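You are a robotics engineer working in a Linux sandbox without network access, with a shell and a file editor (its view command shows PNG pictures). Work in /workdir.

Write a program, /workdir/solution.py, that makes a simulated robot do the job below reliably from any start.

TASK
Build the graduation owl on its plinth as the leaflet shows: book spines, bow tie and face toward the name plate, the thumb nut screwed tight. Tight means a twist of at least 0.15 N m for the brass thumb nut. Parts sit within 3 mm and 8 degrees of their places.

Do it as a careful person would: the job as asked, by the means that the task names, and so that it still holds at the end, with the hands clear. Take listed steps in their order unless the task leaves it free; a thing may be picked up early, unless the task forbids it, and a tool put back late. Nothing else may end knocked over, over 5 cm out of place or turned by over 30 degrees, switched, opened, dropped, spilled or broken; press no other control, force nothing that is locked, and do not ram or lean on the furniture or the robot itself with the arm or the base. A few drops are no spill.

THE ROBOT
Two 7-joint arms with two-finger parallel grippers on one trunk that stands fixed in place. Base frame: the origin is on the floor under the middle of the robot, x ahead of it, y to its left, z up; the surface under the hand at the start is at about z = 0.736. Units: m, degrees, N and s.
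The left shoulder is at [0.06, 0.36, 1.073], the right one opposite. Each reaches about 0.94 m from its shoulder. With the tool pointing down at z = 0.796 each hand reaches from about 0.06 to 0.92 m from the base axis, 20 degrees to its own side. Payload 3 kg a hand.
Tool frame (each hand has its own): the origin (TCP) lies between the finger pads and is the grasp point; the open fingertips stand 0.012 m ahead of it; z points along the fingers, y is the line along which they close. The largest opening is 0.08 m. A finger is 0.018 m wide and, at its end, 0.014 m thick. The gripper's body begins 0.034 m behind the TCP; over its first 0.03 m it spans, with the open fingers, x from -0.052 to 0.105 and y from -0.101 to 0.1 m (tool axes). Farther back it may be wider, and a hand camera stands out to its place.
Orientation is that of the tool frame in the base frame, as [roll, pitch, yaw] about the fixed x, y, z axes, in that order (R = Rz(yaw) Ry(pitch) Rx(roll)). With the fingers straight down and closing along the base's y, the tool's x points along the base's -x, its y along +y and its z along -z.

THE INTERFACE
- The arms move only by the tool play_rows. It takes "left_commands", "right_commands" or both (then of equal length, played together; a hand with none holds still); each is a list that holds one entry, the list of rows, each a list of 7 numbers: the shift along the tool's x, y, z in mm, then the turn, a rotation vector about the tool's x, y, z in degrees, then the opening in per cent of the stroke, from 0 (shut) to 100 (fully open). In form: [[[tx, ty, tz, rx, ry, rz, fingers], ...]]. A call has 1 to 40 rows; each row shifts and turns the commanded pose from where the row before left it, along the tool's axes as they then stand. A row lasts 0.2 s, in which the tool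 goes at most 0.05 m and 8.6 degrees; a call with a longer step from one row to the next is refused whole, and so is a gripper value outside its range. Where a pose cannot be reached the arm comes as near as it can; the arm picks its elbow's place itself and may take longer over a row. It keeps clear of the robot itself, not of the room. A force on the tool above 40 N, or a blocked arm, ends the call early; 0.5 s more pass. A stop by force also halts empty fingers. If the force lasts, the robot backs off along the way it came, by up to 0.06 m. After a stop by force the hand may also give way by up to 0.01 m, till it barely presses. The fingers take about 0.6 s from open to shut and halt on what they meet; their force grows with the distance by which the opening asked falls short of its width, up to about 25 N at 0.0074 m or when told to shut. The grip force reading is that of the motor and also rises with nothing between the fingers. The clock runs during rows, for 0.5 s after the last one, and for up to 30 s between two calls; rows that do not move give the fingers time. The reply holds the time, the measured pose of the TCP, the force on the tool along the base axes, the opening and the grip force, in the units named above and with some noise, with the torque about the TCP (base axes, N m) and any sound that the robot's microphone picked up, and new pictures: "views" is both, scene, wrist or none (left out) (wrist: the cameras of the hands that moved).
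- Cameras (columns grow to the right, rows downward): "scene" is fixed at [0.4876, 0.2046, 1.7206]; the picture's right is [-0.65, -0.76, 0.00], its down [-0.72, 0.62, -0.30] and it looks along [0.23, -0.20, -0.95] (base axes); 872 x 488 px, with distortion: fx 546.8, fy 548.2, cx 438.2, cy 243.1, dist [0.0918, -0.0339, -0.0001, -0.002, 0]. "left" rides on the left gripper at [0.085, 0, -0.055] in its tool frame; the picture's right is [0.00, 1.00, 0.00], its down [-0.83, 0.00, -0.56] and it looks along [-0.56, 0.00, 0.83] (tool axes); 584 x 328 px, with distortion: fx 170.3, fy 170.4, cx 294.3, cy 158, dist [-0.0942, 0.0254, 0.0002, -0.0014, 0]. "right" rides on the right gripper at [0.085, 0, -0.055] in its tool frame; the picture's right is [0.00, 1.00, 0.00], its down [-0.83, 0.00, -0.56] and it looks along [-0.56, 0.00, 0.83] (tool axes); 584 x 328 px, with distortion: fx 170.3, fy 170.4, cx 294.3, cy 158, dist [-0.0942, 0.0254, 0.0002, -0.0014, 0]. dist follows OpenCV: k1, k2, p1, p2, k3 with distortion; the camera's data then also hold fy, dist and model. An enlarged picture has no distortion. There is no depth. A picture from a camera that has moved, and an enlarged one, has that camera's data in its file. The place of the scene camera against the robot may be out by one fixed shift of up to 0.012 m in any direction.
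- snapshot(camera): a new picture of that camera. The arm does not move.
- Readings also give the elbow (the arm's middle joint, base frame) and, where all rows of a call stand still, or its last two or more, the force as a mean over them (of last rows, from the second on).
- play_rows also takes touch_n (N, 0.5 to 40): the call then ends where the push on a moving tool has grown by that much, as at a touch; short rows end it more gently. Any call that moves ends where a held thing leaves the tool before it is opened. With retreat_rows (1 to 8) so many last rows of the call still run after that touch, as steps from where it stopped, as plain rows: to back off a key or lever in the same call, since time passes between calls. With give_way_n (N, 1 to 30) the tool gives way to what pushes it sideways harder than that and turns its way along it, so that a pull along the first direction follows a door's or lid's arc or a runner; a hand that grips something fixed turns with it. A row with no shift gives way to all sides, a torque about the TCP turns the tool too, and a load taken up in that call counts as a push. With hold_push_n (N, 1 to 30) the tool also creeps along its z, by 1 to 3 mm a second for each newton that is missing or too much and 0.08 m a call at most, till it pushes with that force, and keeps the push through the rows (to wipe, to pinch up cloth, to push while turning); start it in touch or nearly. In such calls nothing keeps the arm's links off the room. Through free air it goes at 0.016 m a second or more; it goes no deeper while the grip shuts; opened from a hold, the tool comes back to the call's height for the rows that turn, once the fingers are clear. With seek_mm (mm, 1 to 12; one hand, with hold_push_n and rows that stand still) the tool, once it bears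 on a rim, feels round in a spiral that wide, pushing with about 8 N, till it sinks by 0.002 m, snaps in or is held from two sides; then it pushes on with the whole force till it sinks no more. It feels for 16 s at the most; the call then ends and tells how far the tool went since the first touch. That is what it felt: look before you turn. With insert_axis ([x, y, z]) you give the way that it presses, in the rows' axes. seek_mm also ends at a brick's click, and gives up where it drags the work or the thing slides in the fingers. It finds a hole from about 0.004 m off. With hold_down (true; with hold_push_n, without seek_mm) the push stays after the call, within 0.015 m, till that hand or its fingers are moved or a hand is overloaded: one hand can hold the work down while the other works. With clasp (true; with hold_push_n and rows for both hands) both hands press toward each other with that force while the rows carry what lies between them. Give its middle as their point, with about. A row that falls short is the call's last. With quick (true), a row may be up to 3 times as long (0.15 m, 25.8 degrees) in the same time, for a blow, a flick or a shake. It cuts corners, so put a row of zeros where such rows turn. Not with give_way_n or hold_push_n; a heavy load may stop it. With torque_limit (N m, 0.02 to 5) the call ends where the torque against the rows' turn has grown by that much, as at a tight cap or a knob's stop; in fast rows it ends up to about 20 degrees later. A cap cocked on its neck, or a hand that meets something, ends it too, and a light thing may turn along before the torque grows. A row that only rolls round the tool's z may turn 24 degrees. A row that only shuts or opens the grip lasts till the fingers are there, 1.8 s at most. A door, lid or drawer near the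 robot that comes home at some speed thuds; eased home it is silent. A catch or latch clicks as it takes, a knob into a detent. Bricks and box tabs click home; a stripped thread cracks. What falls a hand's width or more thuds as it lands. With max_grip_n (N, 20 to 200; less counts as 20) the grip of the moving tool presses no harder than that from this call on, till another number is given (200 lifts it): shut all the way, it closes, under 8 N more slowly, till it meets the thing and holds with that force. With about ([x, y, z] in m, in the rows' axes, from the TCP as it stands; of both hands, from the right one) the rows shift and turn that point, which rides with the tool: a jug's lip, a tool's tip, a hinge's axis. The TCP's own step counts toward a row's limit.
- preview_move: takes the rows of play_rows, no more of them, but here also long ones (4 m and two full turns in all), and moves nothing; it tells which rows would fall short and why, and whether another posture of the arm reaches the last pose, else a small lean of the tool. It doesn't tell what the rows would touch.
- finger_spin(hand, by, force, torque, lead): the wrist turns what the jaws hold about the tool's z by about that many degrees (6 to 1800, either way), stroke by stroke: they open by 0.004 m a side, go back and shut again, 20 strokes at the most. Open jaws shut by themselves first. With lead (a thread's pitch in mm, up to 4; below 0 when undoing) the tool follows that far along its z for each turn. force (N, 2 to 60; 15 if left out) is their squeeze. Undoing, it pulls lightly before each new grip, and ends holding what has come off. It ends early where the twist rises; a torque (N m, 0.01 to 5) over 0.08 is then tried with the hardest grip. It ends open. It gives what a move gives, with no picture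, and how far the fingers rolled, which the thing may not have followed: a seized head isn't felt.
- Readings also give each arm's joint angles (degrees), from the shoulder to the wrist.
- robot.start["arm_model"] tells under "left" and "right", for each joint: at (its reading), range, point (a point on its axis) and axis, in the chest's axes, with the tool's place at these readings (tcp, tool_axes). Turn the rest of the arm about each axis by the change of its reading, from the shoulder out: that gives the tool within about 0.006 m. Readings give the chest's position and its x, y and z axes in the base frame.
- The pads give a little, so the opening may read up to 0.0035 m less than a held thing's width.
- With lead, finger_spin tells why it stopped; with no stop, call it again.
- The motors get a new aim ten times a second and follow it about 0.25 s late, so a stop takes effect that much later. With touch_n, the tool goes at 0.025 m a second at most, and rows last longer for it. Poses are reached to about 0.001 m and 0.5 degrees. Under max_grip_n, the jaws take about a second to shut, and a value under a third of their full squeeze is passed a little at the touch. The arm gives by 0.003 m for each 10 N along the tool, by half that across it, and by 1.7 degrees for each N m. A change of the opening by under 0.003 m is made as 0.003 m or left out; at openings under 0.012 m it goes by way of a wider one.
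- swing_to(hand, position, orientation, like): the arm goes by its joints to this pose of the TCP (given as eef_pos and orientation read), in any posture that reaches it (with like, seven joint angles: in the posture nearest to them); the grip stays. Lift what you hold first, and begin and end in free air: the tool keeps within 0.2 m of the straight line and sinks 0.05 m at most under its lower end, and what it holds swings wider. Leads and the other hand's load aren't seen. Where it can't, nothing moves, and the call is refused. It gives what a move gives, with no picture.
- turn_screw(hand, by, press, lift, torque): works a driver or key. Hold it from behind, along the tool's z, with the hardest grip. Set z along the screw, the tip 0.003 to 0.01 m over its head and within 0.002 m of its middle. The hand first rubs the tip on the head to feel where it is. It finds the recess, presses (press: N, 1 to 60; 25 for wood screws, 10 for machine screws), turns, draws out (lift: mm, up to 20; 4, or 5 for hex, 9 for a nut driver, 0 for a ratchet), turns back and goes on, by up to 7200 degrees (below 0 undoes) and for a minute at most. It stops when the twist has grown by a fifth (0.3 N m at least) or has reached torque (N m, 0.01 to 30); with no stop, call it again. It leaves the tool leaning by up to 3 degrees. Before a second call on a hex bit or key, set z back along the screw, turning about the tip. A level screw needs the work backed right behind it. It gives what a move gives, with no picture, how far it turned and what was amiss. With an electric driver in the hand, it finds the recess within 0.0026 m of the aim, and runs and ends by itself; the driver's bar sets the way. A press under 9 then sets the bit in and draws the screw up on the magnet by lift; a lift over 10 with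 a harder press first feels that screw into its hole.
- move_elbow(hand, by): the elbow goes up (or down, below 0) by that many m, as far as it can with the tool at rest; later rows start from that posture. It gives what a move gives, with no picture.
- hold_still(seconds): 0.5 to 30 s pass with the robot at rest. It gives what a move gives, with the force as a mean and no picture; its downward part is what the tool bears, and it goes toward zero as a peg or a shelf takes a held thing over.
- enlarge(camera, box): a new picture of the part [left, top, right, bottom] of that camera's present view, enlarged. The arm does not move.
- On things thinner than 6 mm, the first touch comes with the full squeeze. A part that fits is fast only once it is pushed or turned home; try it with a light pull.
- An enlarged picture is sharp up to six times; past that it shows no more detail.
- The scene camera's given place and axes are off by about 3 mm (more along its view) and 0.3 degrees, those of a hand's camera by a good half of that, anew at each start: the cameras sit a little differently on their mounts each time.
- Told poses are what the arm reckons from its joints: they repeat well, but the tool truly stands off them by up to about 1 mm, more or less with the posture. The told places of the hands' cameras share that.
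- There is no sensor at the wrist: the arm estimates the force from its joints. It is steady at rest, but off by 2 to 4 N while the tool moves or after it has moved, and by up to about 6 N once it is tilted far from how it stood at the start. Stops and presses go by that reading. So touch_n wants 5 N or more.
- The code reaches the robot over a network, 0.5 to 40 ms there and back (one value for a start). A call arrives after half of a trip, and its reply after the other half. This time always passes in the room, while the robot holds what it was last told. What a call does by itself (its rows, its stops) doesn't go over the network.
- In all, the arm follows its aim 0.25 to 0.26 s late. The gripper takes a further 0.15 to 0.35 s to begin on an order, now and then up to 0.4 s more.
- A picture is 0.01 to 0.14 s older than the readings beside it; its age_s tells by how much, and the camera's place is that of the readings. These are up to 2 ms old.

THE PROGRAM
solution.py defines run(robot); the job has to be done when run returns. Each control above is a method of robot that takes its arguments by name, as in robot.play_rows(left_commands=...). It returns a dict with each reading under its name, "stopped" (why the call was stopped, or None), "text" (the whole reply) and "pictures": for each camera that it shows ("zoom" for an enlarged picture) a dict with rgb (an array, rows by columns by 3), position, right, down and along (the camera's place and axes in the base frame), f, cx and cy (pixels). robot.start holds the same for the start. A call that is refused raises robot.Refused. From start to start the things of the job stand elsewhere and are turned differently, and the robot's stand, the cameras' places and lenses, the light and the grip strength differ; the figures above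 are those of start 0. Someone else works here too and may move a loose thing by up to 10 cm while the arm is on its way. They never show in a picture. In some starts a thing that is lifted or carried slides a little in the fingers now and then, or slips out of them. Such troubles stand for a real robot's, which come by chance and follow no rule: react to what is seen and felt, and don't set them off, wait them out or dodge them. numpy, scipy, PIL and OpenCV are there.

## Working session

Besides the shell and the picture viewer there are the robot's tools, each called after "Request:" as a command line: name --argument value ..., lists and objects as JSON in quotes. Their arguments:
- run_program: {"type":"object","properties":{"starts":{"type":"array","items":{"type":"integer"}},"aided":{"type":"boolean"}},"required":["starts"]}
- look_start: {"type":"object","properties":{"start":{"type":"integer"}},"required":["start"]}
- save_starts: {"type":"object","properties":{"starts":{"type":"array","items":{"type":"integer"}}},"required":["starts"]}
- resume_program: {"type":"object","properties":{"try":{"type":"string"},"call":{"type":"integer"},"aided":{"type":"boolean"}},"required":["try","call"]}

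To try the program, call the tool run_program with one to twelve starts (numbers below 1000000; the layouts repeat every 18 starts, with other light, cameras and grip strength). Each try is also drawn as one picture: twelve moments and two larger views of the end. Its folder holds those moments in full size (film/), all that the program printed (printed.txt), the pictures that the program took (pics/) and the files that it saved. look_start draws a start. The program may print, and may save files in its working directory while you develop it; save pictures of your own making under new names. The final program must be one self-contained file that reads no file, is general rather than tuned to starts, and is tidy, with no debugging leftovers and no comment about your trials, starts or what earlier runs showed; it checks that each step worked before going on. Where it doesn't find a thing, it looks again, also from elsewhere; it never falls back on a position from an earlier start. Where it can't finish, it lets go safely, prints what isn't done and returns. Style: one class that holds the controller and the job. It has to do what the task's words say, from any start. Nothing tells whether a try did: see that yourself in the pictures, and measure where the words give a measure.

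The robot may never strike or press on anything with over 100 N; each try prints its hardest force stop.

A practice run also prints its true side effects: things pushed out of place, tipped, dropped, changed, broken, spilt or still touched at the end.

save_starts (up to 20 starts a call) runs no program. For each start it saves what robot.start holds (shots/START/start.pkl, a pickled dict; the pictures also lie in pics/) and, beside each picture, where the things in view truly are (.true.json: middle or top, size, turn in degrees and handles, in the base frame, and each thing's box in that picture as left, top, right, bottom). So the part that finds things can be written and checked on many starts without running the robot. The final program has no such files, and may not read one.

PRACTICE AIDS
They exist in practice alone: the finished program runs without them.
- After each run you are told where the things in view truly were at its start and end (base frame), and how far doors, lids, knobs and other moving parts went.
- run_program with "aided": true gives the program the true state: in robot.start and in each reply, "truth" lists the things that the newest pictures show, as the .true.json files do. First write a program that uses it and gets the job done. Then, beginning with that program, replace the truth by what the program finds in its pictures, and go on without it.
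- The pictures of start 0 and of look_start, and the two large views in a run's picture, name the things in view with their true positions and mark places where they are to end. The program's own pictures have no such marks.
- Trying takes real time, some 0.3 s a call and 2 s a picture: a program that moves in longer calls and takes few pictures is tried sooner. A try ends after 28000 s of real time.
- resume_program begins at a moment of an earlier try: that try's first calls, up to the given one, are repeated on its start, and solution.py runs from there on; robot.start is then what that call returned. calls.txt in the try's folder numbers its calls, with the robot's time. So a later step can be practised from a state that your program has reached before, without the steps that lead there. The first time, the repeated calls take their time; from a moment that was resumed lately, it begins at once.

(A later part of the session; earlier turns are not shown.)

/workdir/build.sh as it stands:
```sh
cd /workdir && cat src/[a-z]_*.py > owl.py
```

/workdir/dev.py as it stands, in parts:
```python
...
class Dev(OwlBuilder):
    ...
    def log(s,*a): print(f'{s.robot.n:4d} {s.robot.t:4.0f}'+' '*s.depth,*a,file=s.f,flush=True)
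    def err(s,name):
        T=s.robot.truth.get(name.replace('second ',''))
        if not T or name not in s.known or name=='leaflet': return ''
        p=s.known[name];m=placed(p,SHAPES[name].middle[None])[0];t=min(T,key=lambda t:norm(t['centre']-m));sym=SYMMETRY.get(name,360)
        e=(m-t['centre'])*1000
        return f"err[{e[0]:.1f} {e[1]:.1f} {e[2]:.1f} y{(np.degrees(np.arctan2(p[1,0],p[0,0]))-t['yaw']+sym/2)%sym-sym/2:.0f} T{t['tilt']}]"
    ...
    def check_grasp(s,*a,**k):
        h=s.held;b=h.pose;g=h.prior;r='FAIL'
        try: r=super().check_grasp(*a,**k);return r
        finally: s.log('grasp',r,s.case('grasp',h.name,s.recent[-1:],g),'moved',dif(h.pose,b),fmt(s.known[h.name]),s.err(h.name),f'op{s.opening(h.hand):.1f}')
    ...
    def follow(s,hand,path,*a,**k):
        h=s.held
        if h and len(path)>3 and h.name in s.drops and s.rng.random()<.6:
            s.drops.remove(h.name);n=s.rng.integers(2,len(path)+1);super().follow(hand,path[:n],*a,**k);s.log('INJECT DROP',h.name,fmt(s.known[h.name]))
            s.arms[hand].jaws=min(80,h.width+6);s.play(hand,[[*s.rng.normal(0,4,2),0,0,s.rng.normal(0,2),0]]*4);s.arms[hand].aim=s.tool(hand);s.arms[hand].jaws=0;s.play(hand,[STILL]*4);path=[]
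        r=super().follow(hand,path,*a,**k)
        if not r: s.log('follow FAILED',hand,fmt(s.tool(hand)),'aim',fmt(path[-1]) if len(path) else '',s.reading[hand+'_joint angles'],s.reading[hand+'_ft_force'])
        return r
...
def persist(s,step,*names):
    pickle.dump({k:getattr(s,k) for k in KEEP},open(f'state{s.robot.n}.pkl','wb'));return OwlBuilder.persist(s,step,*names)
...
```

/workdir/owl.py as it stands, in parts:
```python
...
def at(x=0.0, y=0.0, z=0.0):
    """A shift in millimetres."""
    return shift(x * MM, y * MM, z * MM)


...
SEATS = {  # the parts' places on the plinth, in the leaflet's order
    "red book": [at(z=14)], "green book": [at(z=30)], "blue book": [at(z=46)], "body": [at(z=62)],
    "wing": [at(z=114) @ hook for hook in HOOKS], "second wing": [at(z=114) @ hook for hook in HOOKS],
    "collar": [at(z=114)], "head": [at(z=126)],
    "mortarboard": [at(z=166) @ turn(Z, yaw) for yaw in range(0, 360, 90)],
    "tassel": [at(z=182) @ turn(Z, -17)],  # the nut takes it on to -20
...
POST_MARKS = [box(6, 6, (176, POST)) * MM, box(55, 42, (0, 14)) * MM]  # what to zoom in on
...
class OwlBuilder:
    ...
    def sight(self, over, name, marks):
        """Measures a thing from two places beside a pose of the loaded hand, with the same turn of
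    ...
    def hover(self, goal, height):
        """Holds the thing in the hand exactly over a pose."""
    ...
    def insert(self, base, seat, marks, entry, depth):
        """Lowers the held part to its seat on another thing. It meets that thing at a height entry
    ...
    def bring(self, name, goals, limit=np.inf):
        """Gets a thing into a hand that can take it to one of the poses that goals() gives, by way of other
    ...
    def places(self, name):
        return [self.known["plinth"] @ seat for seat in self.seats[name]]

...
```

```bash
cd /workdir && python3 tmp/mont.py tmp/m.png 1 1 runs/073_start5052/ov/093.jpg; cat src/e_plan.py
```

```text
# ---------------------------------------------------------------- reach and clearance

DOWN = turn(Y, 180)  # fingers down, the camera toward -x
SIDE = {"left": 1, "right": -1}
OTHER = {"left": "right", "right": "left"}
HIGH = 1.04  # a height of the tool that clears all that stands on the table
SWAY = 0.045  # how far the forearm may be from where it would be with the elbow up
NEAREST_WALL = 0.55  # the room is free at least this far to the left
PARK = {hand: shift(0.41, 0.38 * SIDE[hand], HIGH) @ DOWN for hand in HANDS}
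PALM = shape(*hand_shape(0).solids[4:])
FOREARM = shape(solid("any", np.vstack([lathe([(50, -115), (50, 115)], 8)[:, [0, 2, 1]], lathe([(58, -390)], 8)]), 0))


def forearm_pose(shoulder, tools):
    """Where the forearm of an arm with its elbow up is for tool poses: at the wrist, y along
    the wrist's hinge and z pointing away from the elbow."""
    upper, lower = 0.3266, 0.3928
    axis = tools[..., :3, 2]
    hub = tools[..., :3, 3] - 0.207 * axis - shoulder
    hinge = unit(cross(Z, hub))
    for _ in range(6):
        wrist = hub - 0.088 * unit(cross(axis, hinge))
        span, plane = norm(wrist, axis=-1), unit(cross(Z, wrist))
        dip = np.arccos(np.clip((span ** 2 + lower ** 2 - upper ** 2) / (2 * span * lower), -1, 1)) + 0.2116
        along = unit(wrist) * np.cos(dip)[..., None] + unit(cross(plane, wrist)) * np.sin(dip)[..., None]
        straight = np.clip(dot(along, axis), 0, 1)[..., None] ** 2  # near a straight wrist the elbow helps out
        hinge = unit(cross(along, axis) + 0.8 * straight * plane + 0.3 * hinge)
    poses, across = np.array(tools), unit(cross(hinge, along))
    poses[..., :3, :] = np.stack([across, cross(along, across), along, wrist + shoulder], -1)
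    return poses


def crowding(hand, joints, wall):
    """How near joints are to the other hand at rest or to a wall on the left; over 1 is too near."""
    apart = norm(joints[..., :2] - PARK[OTHER[hand]][:2, 3], axis=-1)
    wall = np.maximum(NEAREST_WALL, wall - 0.14 * abs(0.8 - joints[..., 0]))  # it may run askew
    return np.maximum((0.45 - apart) / 0.17, (joints[..., 1] + 0.18 - wall) / 0.06)


def strain(hand, shoulder, tools, wall):
    """How hard tool poses are for an arm: 0 is easy, infinite is out of reach or crowded."""
    arm = forearm_pose(shoulder, tools)
    hinge, along, wrist = (arm[..., :3, k] for k in (1, 2, 3))
    axis, point = tools[..., :3, 2], tools[..., :3, 3]
    span, out = norm(wrist - shoulder, axis=-1), unit(cross(axis, hinge))
    twist = np.degrees(np.arccos(np.clip(dot(hinge, unit(cross(Z, wrist - shoulder))), -1, 1)))
    flex = np.degrees(np.arctan2(dot(cross(along, axis), hinge), dot(along, axis)))
    roll = SIDE[hand] * np.degrees(np.arctan2(-dot(tools[..., :3, 1], out), -dot(tools[..., :3, 0], out)))
    joints = np.array([point - 0.06 * axis, point - 0.207 * axis, wrist])
    used = [(span - 0.64) / 0.074, (0.4 - span) / 0.12, (twist - 45) / 85, (abs(flex - 73) - 48) / 50,
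            (abs((roll + 225) % 360 - 180) - 120) / 36, crowding(hand, joints, wall).max(0), 20 * axis[..., 2]]
    used = np.maximum(used, 0)
    cocked = np.maximum(axis[..., 2] - along[..., 2] + 0.05, 0) * np.maximum(dot(along, axis), 0)
    flat = np.maximum(axis[..., 2] + 0.55, 0)
    return np.where(used.max(0) < 1, (2 * used ** 3 + 6 * used ** 12).sum(0) + 9 * cocked + 40 * flat ** 2, np.inf)


def kinematics(model, angles):
    """The tool's pose, and a point and the axis of each joint, for joint angles; in the chest's axes."""
    link, points, axes = np.eye(4), [], []
    for point, axis, angle in zip(np.array(model["point"]), np.array(model["axis"]), angles - model["at"]):
        points.append(link[:3, :3] @ point + link[:3, 3])
        axes.append(link[:3, :3] @ axis)
        link = link @ shift(*point) @ turn(axis, angle) @ shift(*-point)
    tool = shift(*model["tcp"])
    tool[:3, :3] = np.transpose(model["tool_axes"])
    return link @ tool, np.array(points), np.array(axes)


def posture(model, angles, goal, lever=0.3):
    """Takes the tool to a pose with the least motion of the joints, as the arm does; a miss in its turn
    counts as it would at the end of a lever. Gives the joint angles, the miss and the place of the elbow."""
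    for _ in range(3):
        tool, points, axes = kinematics(model, angles)
        rates = np.r_[cross(axes, tool[:3, 3] - points).T, lever * axes.T]
        miss = np.r_[goal[:3, 3] - tool[:3, 3], lever * np.radians(rotvec(goal @ inv(tool)))]
        angles = angles + np.degrees(rates.T @ np.linalg.solve(rates @ rates.T + 2e-4 * np.eye(6), miss))
    return angles, norm(miss), points[3]


def rehearse(model, angles, way):
    """Follows tool poses from a posture. Gives, for each pose, the miss, how near (in degrees)
    each joint is to its end, and the place of the elbow."""
    angles, (low, high), steps = np.array(angles, float), np.transpose(model["range"]), []
    for goal in way:
        angles, miss, elbow = posture(model, angles, goal)
        steps.append((miss, np.minimum(angles - low, high - angles), elbow))
    return [np.array(column) for column in zip(*steps)]


def way_home(model, angles, goal):
    """Postures by which an arm gets bit by bit to a pose of its tool, bent as it was at the start.
    The tool first rises to that height, if it has to, and then keeps it."""
    here, (low, high) = kinematics(model, angles)[0], np.transpose(model["range"])
    home, rise = posture(model, np.array(model["at"]), goal)[0], goal[2, 3] - here[2, 3]
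    for share in np.linspace(0, 1, int(abs(home - angles).max() / 15) + 2)[int(rise < 0.03):]:
        step = angles + share * (home - angles)
        for _ in range(3):
            step = np.clip(posture(model, step, blend(shift(z=rise) @ here, goal, share), 0)[0], low + 5, high - 5)
        yield step


def tilt_of(tool):
    """The turn about a level axis that leans the tool from straight down, as a rotation vector."""
    return unit(cross(-Z, tool[:3, 2])) * np.degrees(np.arccos(np.clip(-tool[2, 2], -1, 1)))


def swings(start, goal):
    """The two straight ways between tool poses, spinning one way round or the other, in small steps."""
    first, last = tilt_of(start), tilt_of(goal)
    upright = turn(-first) @ shift(*-start[:3, 3]) @ start
    short = rotvec(turn(-last) @ goal @ inv(upright))[2]
    for spin in (short, short - np.copysign(360, short)):
        count = 2 * int(max(gap(start, goal)[0] / 0.04, np.hypot(spin, norm(last - first)) / 7.5) + 1)
        yield np.array([shift(*(start[:3, 3] + s * (goal[:3, 3] - start[:3, 3]))) @ turn(first + s * (last - first))
                        @ turn(Z, s * spin) @ upright for s in np.linspace(0, 1, count + 1)])


def summit(things):
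    """The highest point of (shape, pose) pairs over each small patch of the table."""
    points = np.vstack([np.zeros((0, 3))] + [placed(pose, form.skin) for form, pose in things])
    points = points[np.argsort(-points[:, 2])]
    return points[np.unique(np.round(points[:, :2] / (2 * MM)) @ (1, 4096), return_index=True)[1]]


def rise_needed(things, cloud, floor, margin):
    """How far (shape, pose) pairs have to go up (below 0: may go down) to stay above a floor and
    above a cloud of points, keeping a margin."""
    need = -np.inf
    for form, pose in things:
        corners = placed(pose, form.corners)
        need = max(need, floor + margin - corners[:, 2].min())
        nearby = under(cloud, corners, margin)
        for piece in form.solids:
            points = under(nearby, placed(pose, piece.corners), margin)
            if len(points):
                normals = piece.planes[:, :3] @ pose[:3, :3].T
                slope = normals[:, 2:] + 1e-9
                meet = (normals @ (points - pose[:3, 3]).T + piece.planes[:, 3:] - margin) / slope
                first, last = meet[slope[:, 0] > 0].max(0), meet[slope[:, 0] < 0].min(0)
                need = last.max(where=last > first, initial=need)
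    return need


def meets(things, name, pose, margin=25 * MM):
    """Whether (shape, pose) pairs that come down from above get near a thing at a pose."""
    return rise_needed(things, placed(pose, SHAPES[name].skin), 0, margin) > 0


def under(cloud, corners, margin):
    low, high = corners.min(0) - margin, corners.max(0) + margin
    x, y = cloud[:, 0], cloud[:, 1]
    return cloud[(x > low[0]) & (x < high[0]) & (y > low[1]) & (y < high[1])]


# ---------------------------------------------------------------- grips and seats

def grip(yaw, lean, height, width, out=0.0, ahead=3.0, cost=0.0, skew=np.eye(4)):
    """A grip on a part. The fingers close along the part's y, turned by yaw, on a point at that
    height, out from its axis and ahead of the TCP. They lean about that line (above 0: the
    camera goes up). Opened, they clear its width."""
    pose = at(z=height) @ skew @ turn(Z, yaw) @ at(out) @ DOWN @ turn(Y, lean) @ at(z=-ahead)
    return Record(pose=pose, width=width, cost=cost + 2 * (lean < -20))


def grips_for(name):
    leans = (-70, -50, -32, -18, 0, 20, 35, 43, 50, 70)
    if "book" in name:
        length, width = np.ptp(SHAPES[name].corners, axis=0)[:2] / MM
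        sides = [(0, width, 31, 0, 0), (90, length, 17, 3, 1)][:1 + (length < 77)]
        return [grip(yaw + half, lean, 8, span, out, ahead, cost) for yaw, span, end, ahead, cost in sides
                for half in (0, 180) for lean in leans for out in (-end, 0, end) if out * lean >= 0]
    if name == "body":
        return [grip(yaw, lean, 30, 55, 0, 4, abs(lean) / 100) for yaw in range(0, 360, 20) for lean in leans]
    if name == "head":
        return [grip(yaw + half, lean, 22, 56, 0, 4, 2 * (abs(yaw) > 20) + abs(lean) / 100)
                for half in (90, 270) for yaw in (0, 16, -16, 60, -60) for lean in leans]
    if name == "collar":
        return [grip(yaw, lean, 6, 42, cost=3, skew=at(y=-7.4)) for yaw in (0, 180) for lean in leans] + [
            grip(yaw + half, lean, 6, 27.2) for half in (90, 270) for yaw in range(-28, 29, 14) for lean in leans]
    if name == "mortarboard":
        return [grip(yaw, lean, 14, 56, out, cost=abs(lean) / 100) for yaw in range(0, 360, 90) for lean in leans
                for out in (-17, 0, 17) if out * lean > 0 or not out]
    if name == "tassel":  # only with its ring at the very tips of the fingers does it get down to the mortarboard
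        turns = [(yaw + half, abs(yaw) / 100) for half in (0, 180) for yaw in (0, 20, -20, 40, -40)]
        return [grip(yaw, 0, 3, 20.8, 0, 9.6, cost, at(3.2)) for yaw, cost in turns] + [
            grip(yaw, lean, 3, 20.8, -0.15 * np.sign(lean) * max(0, 45 - abs(lean)), 3, cost + min(abs(lean) / 15, 5))
            for yaw, cost in turns for lean in range(-75, 76, 15)]
    if name == "nut":
        return [grip(yaw, lean, 5, 25) for yaw in range(0, 360, 15) for lean in leans]
    if name == "plinth":
        return [grip(yaw, lean, height, width, 0, 2, cost + abs(lean) / 30)
                for yaw in range(0, 360, 90) for lean in (-40, -20, 0, 20, 40)
                for height, width, cost in ((168, 10, 0), (178, 10, 15), (194, 5, 30))]
    skews = [(np.eye(4), 0)] + [(turn(axis, 15), 14) for axis in (X, -X, Z, -Z)]
    return [grip(yaw, lean, 29.4, 36, out * (abs(lean) > 30), 4, cost, skew)
            for yaw, out in ((0, 2), (180, -2)) for lean in range(-114, 121, 12) for skew, cost in skews]


def clear_of_table(name, *poses):
    """The grips on a thing, raised where the fingertips would touch a table at height zero
    as the thing rests on it or lies in some further poses."""
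    keep, ups = (1.5 if name == "tassel" or "wing" in name else 2.5) * MM, np.array([*RESTS[name], *poses])[:, 2]
    for grip in grips_for(name):
        tips = placed(grip.pose, box(9.5, grip.width / 2 + 12, (-6.5, 12)) * MM)
        lifts = np.maximum(0, keep - (tips @ ups[:, :3].T).min(0) - ups[:, 3])[:, None] * ups[:, :3]
        _, tilted, steep = (ups[:, :3] @ grip.pose[:3, :3]).T
        offered = (steep < -0.55) & (abs(tilted) < 0.1)
        for lift in {tuple(lift) for lift in lifts[offered].round(4) + 0.0} or [(0, 0, 0)]:
            yield Record(pose=shift(*lift) @ grip.pose, width=grip.width, cost=grip.cost)


HOOKS = [turn(Z, yaw) @ at(SLOT - TAB, 0, -BRIDGE) for yaw in (0, 180)]  # wings in a pair of slots
SEATS = {  # the parts' places on the plinth, in the leaflet's order
    "red book": [at(z=14)], "green book": [at(z=30)], "blue book": [at(z=46)], "body": [at(z=62)],
    "wing": [at(z=114) @ hook for hook in HOOKS], "second wing": [at(z=114) @ hook for hook in HOOKS],
    "collar": [at(z=114)], "head": [at(z=126)],
    "mortarboard": [at(z=166) @ turn(Z, yaw) for yaw in range(0, 360, 90)],
    "tassel": [at(z=182) @ turn(Z, -17)],  # the nut takes it on to -20
    "nut": [at(z=188) @ turn(Z, yaw) for yaw in range(0, 360, 30)],
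}
FALLS = dict.fromkeys(("wing", "second wing", "tassel", "nut"), 0.3)  # the fall in mm that costs 1, else 3
LONGEST_FALLS = {  # how far in mm over its place a thing may be let go, else 70
    "wing": 6, "second wing": 6, "head": 57, "mortarboard": 17, "tassel": 3.5, "nut": 3, "plinth": 3,
}
PLAY = {"wing": 10, "second wing": 10, "nut": 20}  # by how many degrees a seated part may seem to be off, else 7
REGRIP = 11  # what it costs to put a thing down and grip it anew
OWL = {name: seats[name == "second wing"] for name, seats in SEATS.items()}


def matches(name, a, b, distance, degrees):
    """Whether two poses of a part are near each other, at its hole or at a wing's tab."""
    tip = at(TAB, 0, 30) if "wing" in name else np.eye(4)
    return near(a @ tip, b @ tip, distance, degrees)


def owl_shape(built):
    """The plinth with some parts as one shape, without the faint edges between the books and the loose tassel."""
    return shape(*[solid(list(PAINT)[piece.paint], placed(pose, piece.corners) / MM,
                         3 if len(piece.rim) and "book" not in name else 0)
                   for name, pose in {"plinth": np.eye(4), **built}.items() if name != "tassel"
                   for piece in SHAPES[name].solids])


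@lru_cache(None)
def seating_grips(name):
    """The grips by which a part can be taken all the way to its place on the owl."""
    before = list(OWL)[:list(OWL).index(name)]
    cloud = summit([(SHAPES["plinth"], np.eye(4))] + [(SHAPES[part], OWL[part]) for part in before])
    return [grip for grip in clear_of_table(name) if (name != "nut" or grip.pose[2, 2] < -0.999) and all(
        rise_needed([(hand_shape(min(80, round(grip.width + extra))), OWL[name] @ grip.pose)], cloud, 0, MM)
        < 2 * FALLS.get(name, 3) * MM for extra in (0, 12))]


def landings(name, in_hand):
    """Tool poses in which a held part may be let go just over the origin, and what each costs.
    It is to come to lie as nearly upright as it can; a wing, with its tab down."""
    form, wanted = SHAPES[name], X if "wing" in name else Z
    tools = np.array([DOWN @ turn(Y, lean) for lean in range(-48, 67, 3)])
    parts = tools @ in_hand
    own, hands = placed(parts, form.corners)[..., 2].min(1), placed(tools, hand_shape(80).corners)[..., 2].min(1)
    fall = np.maximum(own - hands + 2 * MM, 0)
    tools[:, :3, 3] = np.c_[-placed(parts, form.middle[None])[:, 0, :2], fall - own]
    ends = toppled(form, parts[:, 2, :3])
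    askew = ndimage.maximum_filter1d(np.arccos(0.9999 * ends @ wanted), 5)
    return tools, 20 * askew + 6 * norm(ends - parts[:, 2, :3], axis=1) + fall / (2 * MM)


def makeshift_grips(name, pose, table):
    """Grips straight across a part as it lies, for when no proper grip will do. They cost by how
    squarely the fingers meet it and by how well it can be laid down again."""
    skin = placed(pose, SHAPES[name].skin)
    pieces = matter(SHAPES[name])[:1 if name in ("body", "head") else 2]  # off its middle, a ball would shoot away
    for piece, yaw, lean in itertools.product(pieces, range(0, 360, 10), (-34, -15, 10, 35, 51)):
        centre = placed(pose, piece.corners).mean(0)
        lowest = table - placed(DOWN @ turn(Y, lean), box(9.5, 0, 12) * MM)[:, 2].min() + 2 * MM
        frame = shift(*centre[:2], max(lowest, centre[2] + 2 * MM, skin[:, 2].max() - 22 * MM + abs(lean) * MM / 5))
        frame = frame @ turn(Z, yaw)
        x, y, z = placed(inv(frame @ DOWN @ turn(Y, lean)), skin).T / MM
        across, inner = (y[(abs(x) < half) & (abs(z - 2.5) < 9.5)] for half in (9.5, 5))
        if len(inner) and 4 < np.ptp(across) < 70:
            middle = inv(pose) @ frame @ at(y=(across.min() + across.max()) / 2)
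            made = grip(0, lean, 0, np.ptp(across), 0, 0, skew=middle)
            made.cost += 2 * (made.width - np.ptp(inner)) + landings(name, inv(made.pose))[1].min()
            yield made


def slips_over(form, place, grip):
    """Whether the open hand can come down to a grip, and go up from it, without meeting the thing itself."""
    jaws = hand_shape(min(80, round(grip.width + 8)))
    return rise_needed([(jaws, place @ grip.pose)], placed(place, form.skin), 0, 0.5 * MM) <= 0


def cheapest_route(first, stops, last, gripping):
    """The cheapest chain of grips from a start over up to three stops to an end. first holds a cost
    for each grip, stops and last a row of them for each place. Gives the cost and, for each
    move, the grip and the place at which it ends."""
    holding, links = [first], []
    for _ in range(3 if len(stops) else 0):
        arrive = holding[-1] + stops
        leave = arrive.min(1)[:, None] + stops + gripping + REGRIP
        holding.append(leave.min(0))
        links.append((arrive.argmin(1), leave.argmin(0)))
    totals = np.array(holding)[:, None] + last
    moves, end, choice = np.unravel_index(totals.argmin(), totals.shape)
    route = [(choice, end)]
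    for came_with, came_from in reversed(links[:moves]):
        stop = came_from[route[0][0]]
        route.insert(0, (came_with[stop], stop))
    return totals.min(), route
```

View /workdir/tmp/m.png

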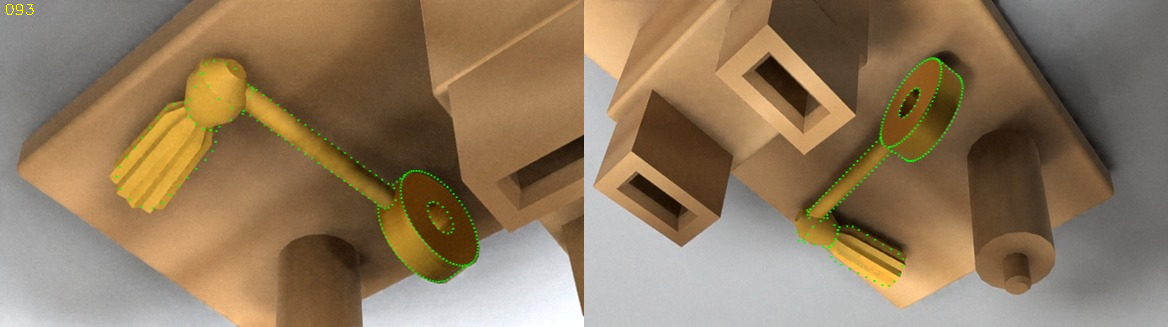

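```bash
cd /workdir && cat tmp/sim.py | head -90; sed -n '/^def tassel_shape/,/^def nut_shape/p;/^def stand_shape/,/^def /p;/^def matter/,/^def /p' src/*.py; cat tmp/ed.py
```

```text
"""kinematic rehearsal of the job: python sim.py mode [layouts]"""
from case import *
from dev import fmt
from multiprocessing import Pool
import owl
SRC={0:'019_start0',3:'019_start3',4:'019_start4',6:'019_start6',10:'019_start10',11:'019_start11',9:'020_start27',15:'020_start33',19:'020_start19',25:'020_start25',30:'020_start30'}
SRC.update({k:f'026_start{k}' for k in(1,2,5,7,8,12)});SRC.update({k:f'030_start{k}' for k in(13,14,16,17)})
SRC.update({100:'033_start1000',104:'034_start1004',101:'034_start1001',103:'034_start1003',105:'034_start1005'})
class Sim(OwlBuilder):
    drop=None;verbose=0
    def survey(s,*w):
        s.known.update(s.lost);s.lost={}
        if 'plinth' in s.known: s.note('plinth',s.known['plinth'])
    def recover(s): pass
    def withdraw(s): pass
    def scatter(s,name,rests,r0,r1):
        p=s.known[name];cloud=s.cloud(name)
        for _ in range(200):
            a=s.rng.uniform(0,6.3);spot=p[:2,3]+s.rng.uniform(r0,r1)*np.array([np.cos(a),np.sin(a)])
            P=turned_about(name,spot,s.table.z,[rests[s.rng.integers(len(rests))]]);q=P[s.rng.integers(len(P))]
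            c=tuple(np.int32((spot-GRID[0,0])/CELL))
            if .55<spot[0]<.9 and s.table.bare[c] and spot[1]<np.max(s.sites,0)[1]+.02 and rise_needed([(SHAPES[name],q)],cloud,0,.006)<=0: s.note(name,q);return
    def pick(s,name,hand,grip):
        s.tried[hand,grip.pose.tobytes()]+=1
        if s.mode=='move' and name not in s.hit and name not in('plinth','tassel') and s.rng.random()<.5:
            s.hit.add(name);s.scatter(name,RESTS[name][:1],.05,.1);s.o.append(f'{name}:moved');raise RuntimeError('x')
        s.table.bare |= widen(relief([(SHAPES[name], s.known[name])], s.table.z + 5 * MM), 5 * MM) > 0
        if s.mode=='drop' and name not in s.hit and name!='plinth' and s.rng.random()<.5:
            s.hit.add(name);s.scatter(name,RESTS[name][1:],.0,.1);s.o.append(f'{name}:drop{s.known[name][2,:3].round(1)}');raise RuntimeError('x')
        p=inv(grip.pose)@shift(*s.rng.normal(0,.0004,3))@turn(s.rng.normal(0,.7,3))
        s.held=Record(name=name,hand=hand,width=grip.width,prior=p,pose=p,quality=SURE);s.note(name,at(z=20)@s.known[name])
        s.o.append(f'{name[:3]}{s.last.cost:.0f}')
    def plan(s,name,*a):
        t=time.time();s.last=super().plan(name,*a)
        if s.verbose: print('plan',name,fmt(s.known[name]),fmt(s.last),f'{time.time()-t:.1f}s')
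        return s.last
    def put_down(s,goal):
        n=s.held.name;s.held=None;s.note(n,goal);s.o[-1]+='h' if goal[2,3]-s.table.z>.01 and goal[2,2]>.99 else '_' if goal[2,2]>.99 else '~'
        if n=='plinth': s.o[-1]+=fmt(goal)
    def travel(s,*a): pass
    def lower(s,goal,*a): s.goal=goal
    def release(s,*a):
        n=s.held.name;s.held=None;p=s.goal;f=SHAPES[n];up=p[:3,:3]@toppled(f,p[None,2,:3])[0];m=placed(p,f.middle[None])[0]
        p=shift(*m)@turn(unit(cross(up,Z)),np.degrees(np.arccos(min(1,up[2]))))@shift(*-m)@p
        s.lost[n]=settle(n,shift(z=s.table.z-placed(p,f.corners)[:,2].min())@p,s.table.z);s.o[-1]+=f'ASIDE{p[2,:3].round(1)}'
    def mount(s,goal):
        n=s.held.name;s.held=None;s.known[n]=goal;s.tight=True;assert s.accept(n)
    def persist(s,step,*names):
        s.tried.clear()
        for k in range(8):
            try: s.survey();return step(*names)
            except Exception as e:
                if not isinstance(e,RuntimeError): import traceback;traceback.print_exc();break
                if 'no grip' in str(e) or 'well' in str(e): break
        n=names[0];s.o.append(f'DEAD:{n}{fmt(s.known.get(n))}');s.held=None
        pickle.dump({k:v for k,v in vars(s).items() if k not in('robot','troubles')},open(f'/workdir/tmp/dead/{s.tag}_{n}.pkl','wb'))
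        s.known[n]=s.places(n)[0];s.tight=True;s.accept(n)
def make(k,mode='plain',seed=0):
    st=pickle.load(open('/workdir/shots/0/start.pkl','rb'));b=Sim(Record(start=st,Refused=ZeroDivisionError));b.reading=dict(st)
    if isinstance(k,str): vars(b).update(pickle.load(open(f'/workdir/tmp/dead/{k}.pkl','rb')));return b
    r=SRC[k];vars(b).update(pickle.load(open(f'/workdir/tmp/lay/{r}.pkl' if r<'021' or r[:3]=='033' else states(r)[1],'rb')))
    b.clutter[b.table.bulky[tuple(np.int32((b.clutter[:,:2]-GRID[0,0])/CELL+.5).T)],2]=b.table.z+.032
    dz=b.known['red book'][2,3]-b.table.z;b.table.z+=dz
    for n,p in b.known.items():
        lo=placed(p,SHAPES[n].corners)[:,2].min()-b.table.z
        if abs(lo)<.006: b.known[n]=shift(z=-lo)@p
    b.mode,b.o,b.lost,b.hit,b.rng,b.tag=mode,[],{},set(),np.random.default_rng(seed*100+k),f'{mode}{seed}_{k}';return b
def one(a):
    cv2.setNumThreads(1);b=make(*a);t=time.time();owl.print=lambda *a:0;b.build()
    return f'{a[0]} {time.time()-t:.0f}s '+' '.join(b.o)
if __name__=='__main__':
    for l in Pool(1).imap(one,[(k,sys.argv[1],int(sys.argv[2])) for k in (list(map(int,sys.argv[3:])) or sorted(SRC))]): print(l,flush=True)
def tassel_shape():
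    return shape(solid("brass", lathe([(10.4, 0), (10.4, 6)]), 1),
                 solid("any", lathe([(3.5, -0.05), (3.5, 6.05)], 16), 1),
                 solid("yellow", lathe([(2, 10), (2, 43)], 12)[:, [2, 1, 0]] + 3 * Z),
                 solid("yellow", lathe([(3, -5), (5.1, 3), (1.5, 5.5)], 12) + 46.5 * X, 3),
                 solid("yellow", lathe([(5.1, -26), (5.5, -9), (3, -5)], 12) + 46.5 * X, 3))


def nut_shape():
def stand_shape():
    towers = [np.array((SLOT * side, -30, 0)) for side in (1, -1)]
    return shape(solid("wood", box(37.3, 64.6, (0, 8.5)), 3), solid("wood", box(22.5, (-41.8, -18.2), (8.5, 40)), 3),
                 solid("wood", lathe([(8.9, 8.5), (8.9, 46)], 16) + (-20, 35, 0), 3),
                 *[solid("wood", box(5.95, 9.4, (40, 58)) + tower, 1) for tower in towers],
                 *[solid("any", box(2.9, 6.3, (57, 58.05)) + tower, 1) for tower in towers])


def leaflet_shape():
def matter(form):
    """The solids of a shape that are no holes, the largest first."""
    return sorted((piece for piece in form.solids if piece.paint < PAINT["hole"]), key=lambda piece: -piece.volume)


def centre_of(form):
import os
os.chdir('/workdir/src')
def sub(f,a,b):
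    s=open(f).read(); assert a in s,(f,a); open(f,'w').write(s.replace(a,b))
def between(f,a,b,new):
    s=open(f).read(); i=s.index(a); j=s.index(b,i+1) if b else len(s); open(f,'w').write(s[:i]+new+s[j:])
def build(): os.system('sh /workdir/build.sh')
```

```bash
cd /workdir && cat src/d_find.py
```

```text
def flipped(name, pose):
    """A part upside down in the same place, facing the same way."""
    return pose @ shift(z=2 * SHAPES[name].middle[2]) @ turn(Y, 180)


def settle(name, pose, table):
    """The resting pose that a measured pose is close to, else that pose itself."""
    form = SHAPES[name]
    if name in REVERSIBLE and pose[2, 2] < -0.3:
        pose = flipped(name, pose)
    up = max((pose[:3, :3] @ rest[2, :3] for rest in RESTS[name]), key=lambda axis: axis[2])
    middle = placed(pose, form.middle[None])[0]
    flat = shift(*middle) @ turn(cross(up, Z), np.degrees(1)) @ shift(*-middle) @ pose
    over = placed(flat, form.corners)[:, 2].min() - table
    return shift(z=-over) @ flat if up[2] > 0.997 and abs(over) < 3 * MM else pose


def grade(form, pose, views, others, slack, reach=4 * MM, frame=np.eye(4)):
    """Fits a pose and rates it by its edges and its colours: about 1 to 1.7 for the real thing."""
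    pose, share = fit(form, pose, views, slack, others, reach, frame)
    score, area = agreement(form, pose, views, others)
    return 1.5 * share + 0.6 * score / area, pose


def best_of(fits):
    """The best of some (grade, pose) pairs."""
    return max(fits, key=lambda pair: pair[0], default=(-1, None))


def locate(name, guesses, views, others, span, form=None):
    """The best fit of a thing among rough guesses that may be off by span, and its grade."""
    form, tried, starts = form or SHAPES[name], [], []
    slack = (8, 8, 3, 12, 12, 20) if "wing" in name else (8, 8, 2, 1, 1, 20)
    ranked = sweep(form, guesses, views, span, others)
    for score, pose in ranked:
        if len(tried) < 6 and score > max(ranked[0][0] - 0.3, -0.3) and not any(near(pose, p, 1, 20) for p in starts):
            starts.append(pose)
            tried.append(grade(form, pose, views, others, slack, max(5 * MM, form.radius / 16)))
    quality, pose = best_of(tried + [(-1, guesses[0])])
    if quality > 0.5 and name in LOOK_ALIKE:
        return grade(form, facing(name, form, pose, views, others)[0], views, others, slack)
    return quality, pose


def facing(name, form, pose, views, others):
    """Of the turns in which a thing looks much alike, the one that the views favour, and the
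    area in square millimetres by which they do."""
    poses = [pose @ turn(Z, angle) for angle in range(0, 360, LOOK_ALIKE[name])]
    scores = [agreement(form, p, views, others, 70)[0] for p in poses]
    return poses[int(np.argmax(scores))], np.diff(sorted(scores))[-1] / MM ** 2


def tumble(name, point, views, others, count):
    """The best fit of a part round a point, and its grade, if it may lie any way up, and on or against other
    things. Its resting attitudes and so many more are tried, and the best are varied by less and less."""
    form, dice = SHAPES[name], np.random.default_rng(0)
    centre = shift(*centre_of(form))
    poses = [turn(axis) for axis in Rotation.from_quat(dice.normal(size=(count, 4))).as_rotvec(degrees=True)]
    poses = [shift(*point - (pose @ centre)[:3, 3]) @ pose for pose in poses + turned_about(name, 0, 0, RESTS[name])]
    for span, keep in ((12, 12), (6, 8), (3, 6), (2, 6)):
        best = []
        for _, pose in sweep(form, poses, views, span * MM, others, aloft=True):
            best += [pose] * (len(best) < keep and not any(near(pose, other, 1, 20) for other in best))
        poses = best + [pose @ centre @ turn(axis) @ inv(centre)
                        for pose in best for axis in dice.normal(0, span + 2, (10, 3))]
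    return unmask(name, best_of(grade(form, pose, views, others, LOOSE) for pose in best)[1], views, others)


def unmask(name, pose, views, others):
    """The best fit, and its grade, among a pose of a fallen part and the turns and flips that look much like it."""
    return best_of(grade(SHAPES[name], twin @ turn(Z, yaw), views, others, LOOSE)
                   for twin in (pose, flipped(name, pose)) for yaw in range(0, 360, 90 if name in LOOK_ALIKE else 360))


def tassel_swing(pose, views, others):
    """The tassel turned about the post to where it agrees best with some views; small turns are preferred."""
    return best_of((agreement(SHAPES["tassel"], pose @ turn(Z, yaw), views, others, 50)[0] / MM ** 2 - abs(yaw) / 3,
                    pose @ turn(Z, yaw)) for yaw in range(-180, 180, 4))[1]


def ground_map(views, paint, height, stride=1):
    """For each view and each cell of the table, the likeness of a paint at that height, and
    whether the view shows the cell."""
    points = np.dstack([GRID[::stride, ::stride], np.full(GRID[::stride, ::stride].shape[:2], height)])
    pixels = [project(view, points) for view in views]
    return (np.array([painted(view, paint, p) for view, p in zip(views, pixels)]),
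            np.array([unscreened(view, p) for view, p in zip(views, pixels)]))


def consensus(views, paint, height, stride=1):
    like, seen = ground_map(views, paint, height, stride)
    return ((like * seen).sum(0) / np.maximum(seen.sum(0), min(2, len(views)))) ** 3


def table_height(views):
    """The height at which the views agree on the books, made exact by their edges."""
    books = [name for name in SHAPES if "book" in name]
    heights = np.arange(0.66, 0.84, 0.004)
    overlap = [sum(consensus(views, SHAPES[name].solids[0].paint, z, 2).sum() for name in books) for z in heights]
    rough, found = map_table(views, heights[np.argmax(overlap)] - 14 * MM), []
    for name in books:
        quality, pose = search(name, SHAPES[name], views, rough, {}, RESTS[name][:1])
        if quality > 0.5:
            quality, pose = grade(SHAPES[name], pose, views, (), (8, 8, 15, 0.2, 0.2, 5), 6 * MM)
            found += [pose[2, 3]] * bool(quality > FOUND)
    return float(np.median(found)) if found else None


def map_table(views, height):
    """The table's height and maps of it: what some view shows in its grey, what is bare table,
    what is bulky or lies off the table, and what is covered but has table before and beside it."""
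    like, seen = ground_map(views, PAINT["table"], height)
    clear = (like * seen).max(0)
    bulky = cv2.morphologyEx(np.uint8(clear < 0.5), cv2.MORPH_OPEN, np.ones((44, 44)))
    bulky = ndimage.binary_fill_holes(cv2.morphologyEx(bulky, cv2.MORPH_CLOSE, np.ones((44, 44))))
    patches = ndimage.label(widen(np.uint8(clear < 0.5), 12 * MM) == 0)[0]
    bare = widen(np.uint8(patches == 1 + np.bincount(patches.ravel(), minlength=2)[1:].argmax()), 12 * MM)
    covered = np.maximum.accumulate(bare, 0) & np.maximum.accumulate(bare[:, ::-1], 1)[:, ::-1] & ~bare
    return Record(z=height, clear=clear, bare=bare > 0, bulky=widen(np.uint8(bulky), 8 * MM) > 0,
                  covered=covered > 0)


def peaks(merit):
    """The cells at which a map has its peaks, the highest first."""
    cells = np.argwhere((merit == ndimage.maximum_filter(merit, 15)) & (merit > 0.02))
    return sorted(cells, key=lambda cell: -merit[tuple(cell)])


def search(name, form, views, table, known, rests):
    """Looks for a thing all over the table, away from the known things."""
    seed = form.solids[0]
    centre = seed.corners.mean(0)
    radius = norm((seed.corners - centre)[:, :2], axis=1).max() / CELL
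    like = consensus(views, seed.paint, table.z + np.median([placed(r, centre[None])[0, 2] for r in rests]))
    like[table.bulky] = 0
    if form is not SHAPES[name]:  # the plinth, hidden under its parts
        like = 1 - table.clear
    others = [(SHAPES[other], pose) for other, pose in known.items()]
    like[widen(relief(others, below=table.z + 20 * MM), 10 * MM) > 0] = 0
    y, x = np.ogrid[-40:41, -40:41]
    ring = (abs(np.hypot(x, y) - radius - 4) < 2).astype(np.float32)
    merit = (ndimage.gaussian_filter(like, 0.4 * radius) - cv2.filter2D(like, -1, ring / ring.sum())) \
        * cv2.filter2D(table.clear, -1, ring / ring.sum()) ** 2
    best = (-1, None)
    for i, j in peaks(merit)[:4]:
        closest = best_views(views, np.r_[GRID[i, j], table.z + 15 * MM])
        quality, pose = locate(name, turned_about(name, GRID[i, j], table.z, rests), closest, others, 11 * MM, form)
        middle = placed(pose, form.middle[None])
        if quality > best[0] and all(norm(placed(p, f.middle[None]) - middle) > 15 * MM for f, p in others):
            best = quality, pose
        if best[0] > SURE:
            break
    return best


def hunt(name, views, table, others):
    """Looks for a fallen part at all heights, on and between other things too."""
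    seed, heights = SHAPES[name].solids[0], table.z + np.arange(8, 70, 12) * MM
    radius = np.ptp(seed.corners, axis=0).max() / 2 / CELL * np.array([0, 1, 1])
    like = np.array([consensus(views, seed.paint, height) for height in heights])
    merit = ndimage.gaussian_filter(like, 0.4 * radius) - ndimage.gaussian_filter(like, 1.5 * radius)
    printed = relief([(form, pose) for form, pose in others if form is SHAPES["leaflet"]]) > 0
    merit *= (table.bare | table.covered) & ~table.bulky & ~printed
    points = [np.r_[GRID[i, j], heights[k]] for k, i, j in peaks(merit)]
    for form, pose in others:
        for middle in [placed(pose, piece.corners).mean(0) for piece in form.solids if piece.paint == seed.paint]:
            points = [point for point in points if norm(point - middle) > 20 * MM]
    return best_of(tumble(name, point, best_views(views, point), others, 100) for point in points[:3])


def best_views(views, point, count=3):
    """The nearest views that show a point."""
    showing = [view for view in views if unscreened(view, project(view, point + box(1, 1, 1) * 15 * MM)).mean() > 0.7]
    return sorted(showing, key=lambda view: norm(view.position - point))[:count] or views[:1]


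def turned_about(name, place, table, rests):
    """Poses of a thing in all its turns, with its main piece over a place on the table."""
    centre = SHAPES[name].solids[0].corners.mean(0)
    poses = [turn(Z, yaw) @ rest for rest in rests
             for yaw in range(0, SYMMETRY.get(name, 360) if abs(rest[2, 2]) > 0.99 else 360, 15)]
    return [shift(*(place - placed(pose, centre[None])[0, :2]), table) @ pose for pose in poses]


def find_leaflet(views, table):
    """The leaflet at the back of the table, by the bright line along its foot, and how much of that shows."""
    pixels = [project(view, np.dstack([GRID, np.full(GRID.shape[:2], table.z + 4 * MM)])) for view in views]
    seen = np.array([unscreened(view, p) for view, p in zip(views, pixels)])
    light = (seen * [sample(view.rgb, p).min(-1) for view, p in zip(views, pixels)]).sum(0) / (seen.sum(0) + 1e-3)
    step = np.clip((np.roll(light, -2, 0) - np.roll(light, 2, 0)) / 0.12, 0, 1)
    step *= np.roll(table.bare, 5, 0) & (GRID[..., 0] > GRID[..., 0].mean())
    found = []
    for yaw in range(-110, -69):
        along, across, _ = np.moveaxis(np.dstack(np.mgrid[-40:41, -100:101, :1][..., 0]) @ turn(Z, yaw)[:3, :3], -1, 0)
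        foot = np.clip(1 - abs(across), 0, 1) * np.where(abs(along) * CELL < 0.21, 1, -1) * CELL / 0.42
        match = cv2.filter2D(step, -1, foot, borderType=cv2.BORDER_CONSTANT)
        place = GRID[np.unravel_index(match.argmax(), match.shape)]
        found.append((match.max(), shift(*place, table.z) @ turn(Z, yaw)))
    return best_of(found)


def widen(heights, margin):
    size = 2 * int(round(margin / CELL)) + 1
    return cv2.dilate(heights, cv2.getStructuringElement(cv2.MORPH_ELLIPSE, (size, size)))


def relief(things, below=np.inf):
    """The height of (shape, pose) pairs over each cell of the table's grid; 0 where there is none."""
    heights = np.zeros(GRID.shape[:2], np.float32)
    pieces = [placed(pose, piece.corners) for form, pose in things for piece in form.solids]
    for corners in sorted(pieces, key=lambda c: c[:, 2].max()):
        if corners[:, 2].min() < below:
            cells = np.round((corners[:, 1::-1] - GRID[0, 0, ::-1]) / CELL * 16).astype(np.int32)
            cv2.fillConvexPoly(heights, cv2.convexHull(cells), float(corners[:, 2].max()), shift=4)
    return heights
```

```bash
cd /workdir && cat tmp/devsol.py tmp/cfg.txt; cat > tmp/sol_probe.py <<'E'
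import sys
sys.path.insert(0,'/workdir')
import dev
from owl import *
def job(s):
    s.persist(s.survey,*SEATS)
    s.persist(s.bring_in_reach,'nut')
    goal=s.bring('nut',lambda:s.places('nut'));seat=inv(s.known['plinth'])@goal
    s.sight(at(z=14)@goal,'plinth',POST_MARKS)
    goal=s.known['plinth']@seat;s.hover(goal,12);hand=s.held.hand
    tool=goal@inv(s.held.pose)
    for x,y in [(0,4),(0,0),(0,-4),(0,0),(0,1),(0,-1),(1,0),(-1,0),(0,2),(0,-2),(2,0),(-2,0),(0,3),(0,-3),(3,0),(-3,0),(0,0),(0,4)]:
        t=tool@at(x,y)
        s.follow(hand,[at(z=12)@t],pace=5);f0=s.reading[hand+'_ft_force'][2]
        s.follow(hand,[at(z=5)@t],pace=2)
        d=(inv(t)@s.tool(hand))[:3,3]*1e3
        s.log('PROBE',x,y,f'h{-d[2]:.2f}',d[:2],f"F{s.reading[hand+'_ft_force'][2]-f0:.1f}")
        s.follow(hand,[at(z=12)@t],pace=5)
        if (x,y) in((0,0),(0,4)): s.check_grasp();s.log(s.err('plinth'))
def run(robot): dev.run(robot,job)
E
cp tmp/sol_probe.py solution.py
```

```text
import sys; sys.path.insert(0,'/workdir')
from dev import run
dict(p=0)
```

Request:
run_program --starts '[5050,5046,5053]' --aided true

```text
start 5050: the program ran to its end; ended at 164 s after 137 calls; force stops 0; side effects: ow button is still touched; picture: runs/074_start5050/film.png
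truly, at the start (base frame, m): owl plinth middle [0.585, 0.225, 0.843], turned 124.0 degrees; red wooden book middle [0.712, 0.18, 0.753], turned -90.0 degrees; green wooden book middle [0.611, 0.376, 0.753], turned 163.0 degrees; blue wooden book middle [0.796, 0.079, 0.753], turned -115.0 degrees; owl body middle [0.758, 0.359, 0.771], turned 98.0 degrees; owl wing middle [0.841, -0.025, 0.768], turned 39.0 degrees; owl wing middle [0.748, 0.266, 0.768], turned 31.0 degrees; bow tie collar middle [0.885, -0.155, 0.751], turned -72.0 degrees; owl head middle [0.803, 0.181, 0.765], turned 76.0 degrees; mortarboard middle [0.726, -0.125, 0.753], turned -115.0 degrees; gold tassel middle [0.686, -0.021, 0.781], turned -85.0 degrees; brass thumb nut middle [0.598, -0.104, 0.752], turned 78.0 degrees; crayon box middle [0.583, -0.245, 0.758], turned -92.0 degrees; wing stand middle [0.651, -0.023, 0.774], turned -85.0 degrees; raisin box middle [0.585, -0.34, 0.758], turned -89.0 degrees; sticker box middle [0.587, -0.435, 0.758], turned -86.0 degrees
truly, at the end (base frame, m): owl plinth middle [0.587, 0.228, 0.85], turned 124.0 degrees; red wooden book middle [0.712, 0.18, 0.753], turned -90.0 degrees; green wooden book middle [0.611, 0.376, 0.753], turned 163.0 degrees; blue wooden book middle [0.796, 0.079, 0.753], turned -115.0 degrees; owl body middle [0.758, 0.359, 0.771], turned 98.0 degrees; owl wing middle [0.841, -0.025, 0.768], turned 39.0 degrees; owl wing middle [0.748, 0.266, 0.768], turned 31.0 degrees; bow tie collar middle [0.885, -0.155, 0.751], turned -72.0 degrees; owl head middle [0.803, 0.181, 0.765], turned 76.0 degrees; mortarboard middle [0.726, -0.125, 0.753], turned -115.0 degrees; gold tassel middle [0.686, -0.021, 0.781], turned -85.0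 degrees; brass thumb nut middle [0.587, 0.228, 0.953], turned -153.0 degrees; wing stand middle [0.651, -0.023, 0.774], turned -85.0 degrees; raisin box middle [0.585, -0.34, 0.758], turned -89.0 degrees; sticker box middle [0.587, -0.435, 0.758], turned -86.0 degrees; crayon box middle [0.583, -0.245, 0.758], turned -92.0 degrees

start 5046: the program ran to its end; ended at 158 s after 138 calls; force stops 0; side effects: ow button is still touched; picture: runs/074_start5046/film.png
truly, at the start (base frame, m): owl plinth middle [0.743, 0.069, 0.829], turned -89.0 degrees; red wooden book middle [0.704, 0.21, 0.739], turned 59.0 degrees; green wooden book middle [0.769, 0.335, 0.739], turned -118.0 degrees; blue wooden book middle [0.833, -0.032, 0.739], turned 75.0 degrees; owl body middle [0.595, 0.237, 0.757], turned -15.0 degrees; owl wing middle [0.709, -0.102, 0.753], turned 144.0 degrees; owl wing middle [0.578, -0.15, 0.754], turned 70.0 degrees; bow tie collar middle [0.729, -0.214, 0.737], turned -115.0 degrees; owl head middle [0.832, 0.194, 0.751], turned 180.0 degrees; mortarboard middle [0.684, -0.136, 0.739], turned -117.0 degrees; gold tassel middle [0.633, -0.029, 0.767], turned -89.0 degrees; brass thumb nut middle [0.646, 0.129, 0.738], turned 75.0 degrees; crayon box middle [0.559, -0.302, 0.744], turned -96.0 degrees; raisin box middle [0.555, -0.397, 0.744], turned -93.0 degrees; folded yellow t-shirt middle [0.825, -0.406, 0.766], turned -91.0 degrees; sticker box middle [0.551, -0.492, 0.744], turned -90.0 degrees
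truly, at the end (base frame, m): owl plinth middle [0.742, 0.071, 0.833], turned -90.0 degrees; red wooden book middle [0.704, 0.21, 0.739], turned 59.0 degrees; green wooden book middle [0.769, 0.335, 0.739], turned -118.0 degrees; blue wooden book middle [0.833, -0.032, 0.739], turned 75.0 degrees; owl body middle [0.595, 0.237, 0.757], turned -15.0 degrees; owl wing middle [0.709, -0.102, 0.753], turned 144.0 degrees; owl wing middle [0.578, -0.15, 0.754], turned 70.0 degrees; bow tie collar middle [0.729, -0.214, 0.737], turned -115.0 degrees; owl head middle [0.832, 0.194, 0.751], turned 180.0 degrees; mortarboard middle [0.684, -0.136, 0.739], turned -117.0 degrees; gold tassel middle [0.633, -0.029, 0.767], turned -89.0 degrees; brass thumb nut middle [0.741, 0.072, 0.936], turned 100.0 degrees; wing stand middle [0.597, -0.029, 0.76], turned -89.0 degrees; owl leaflet middle [1.001, 0.044, 0.864], turned -93.0 degrees; raisin box middle [0.555, -0.397, 0.744], turned -93.0 degrees; crayon box middle [0.559, -0.302, 0.744], turned -96.0 degrees

start 5053: the program ran to its end; ended at 219 s after 168 calls; force stops 0; side effects: ow button is still touched; picture: runs/074_start5053/film.png
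truly, at the start (base frame, m): owl plinth middle [0.751, 0.084, 0.837], turned -13.0 degrees; red wooden book middle [0.689, 0.24, 0.747], turned -160.0 degrees; green wooden book middle [0.901, 0.39, 0.747], turned 120.0 degrees; blue wooden book middle [0.622, 0.387, 0.747], turned 32.0 degrees; owl body middle [0.723, 0.338, 0.765], turned 166.0 degrees; owl wing middle [0.861, -0.146, 0.762], turned -51.0 degrees; owl wing middle [0.804, -0.069, 0.762], turned -129.0 degrees; bow tie collar middle [0.623, 0.105, 0.745], turned -75.0 degrees; owl head middle [0.816, 0.202, 0.759], turned 154.0 degrees; mortarboard middle [0.726, -0.147, 0.747], turned 30.0 degrees; gold tassel middle [0.753, -0.033, 0.775], turned -93.0 degrees; brass thumb nut middle [0.854, 0.067, 0.746], turned 101.0 degrees; crayon box middle [0.602, -0.254, 0.752], turned -94.0 degrees; raisin box middle [0.601, -0.349, 0.752], turned -91.0 degrees; wing stand middle [0.718, -0.03, 0.768], turned -93.0 degrees; sticker box middle [0.599, -0.444, 0.752], turned -88.0 degrees
truly, at the end (base frame, m): owl plinth middle [0.823, 0.3, 0.844], turned -14.0 degrees; red wooden book middle [0.689, 0.24, 0.747], turned -160.0 degrees; green wooden book middle [0.901, 0.39, 0.747], turned 120.0 degrees; blue wooden book middle [0.622, 0.387, 0.747], turned 32.0 degrees; owl body middle [0.723, 0.338, 0.765], turned 166.0 degrees; owl wing middle [0.861, -0.146, 0.762], turned -51.0 degrees; owl wing middle [0.804, -0.069, 0.762], turned -129.0 degrees; bow tie collar middle [0.623, 0.105, 0.745], turned -75.0 degrees; owl head middle [0.816, 0.202, 0.759], turned 154.0 degrees; mortarboard middle [0.726, -0.147, 0.747], turned 30.0 degrees; gold tassel middle [0.753, -0.033, 0.775], turned -93.0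 degrees; brass thumb nut middle [0.822, 0.3, 0.947], turned -53.0 degrees; owl leaflet middle [1.001, 0.115, 0.871], turned -91.0 degrees; raisin box middle [0.601, -0.349, 0.752], turned -91.0 degrees; sticker box middle [0.599, -0.444, 0.752], turned -88.0 degrees; crayon box middle [0.602, -0.254, 0.752], turned -94.0 degrees
```

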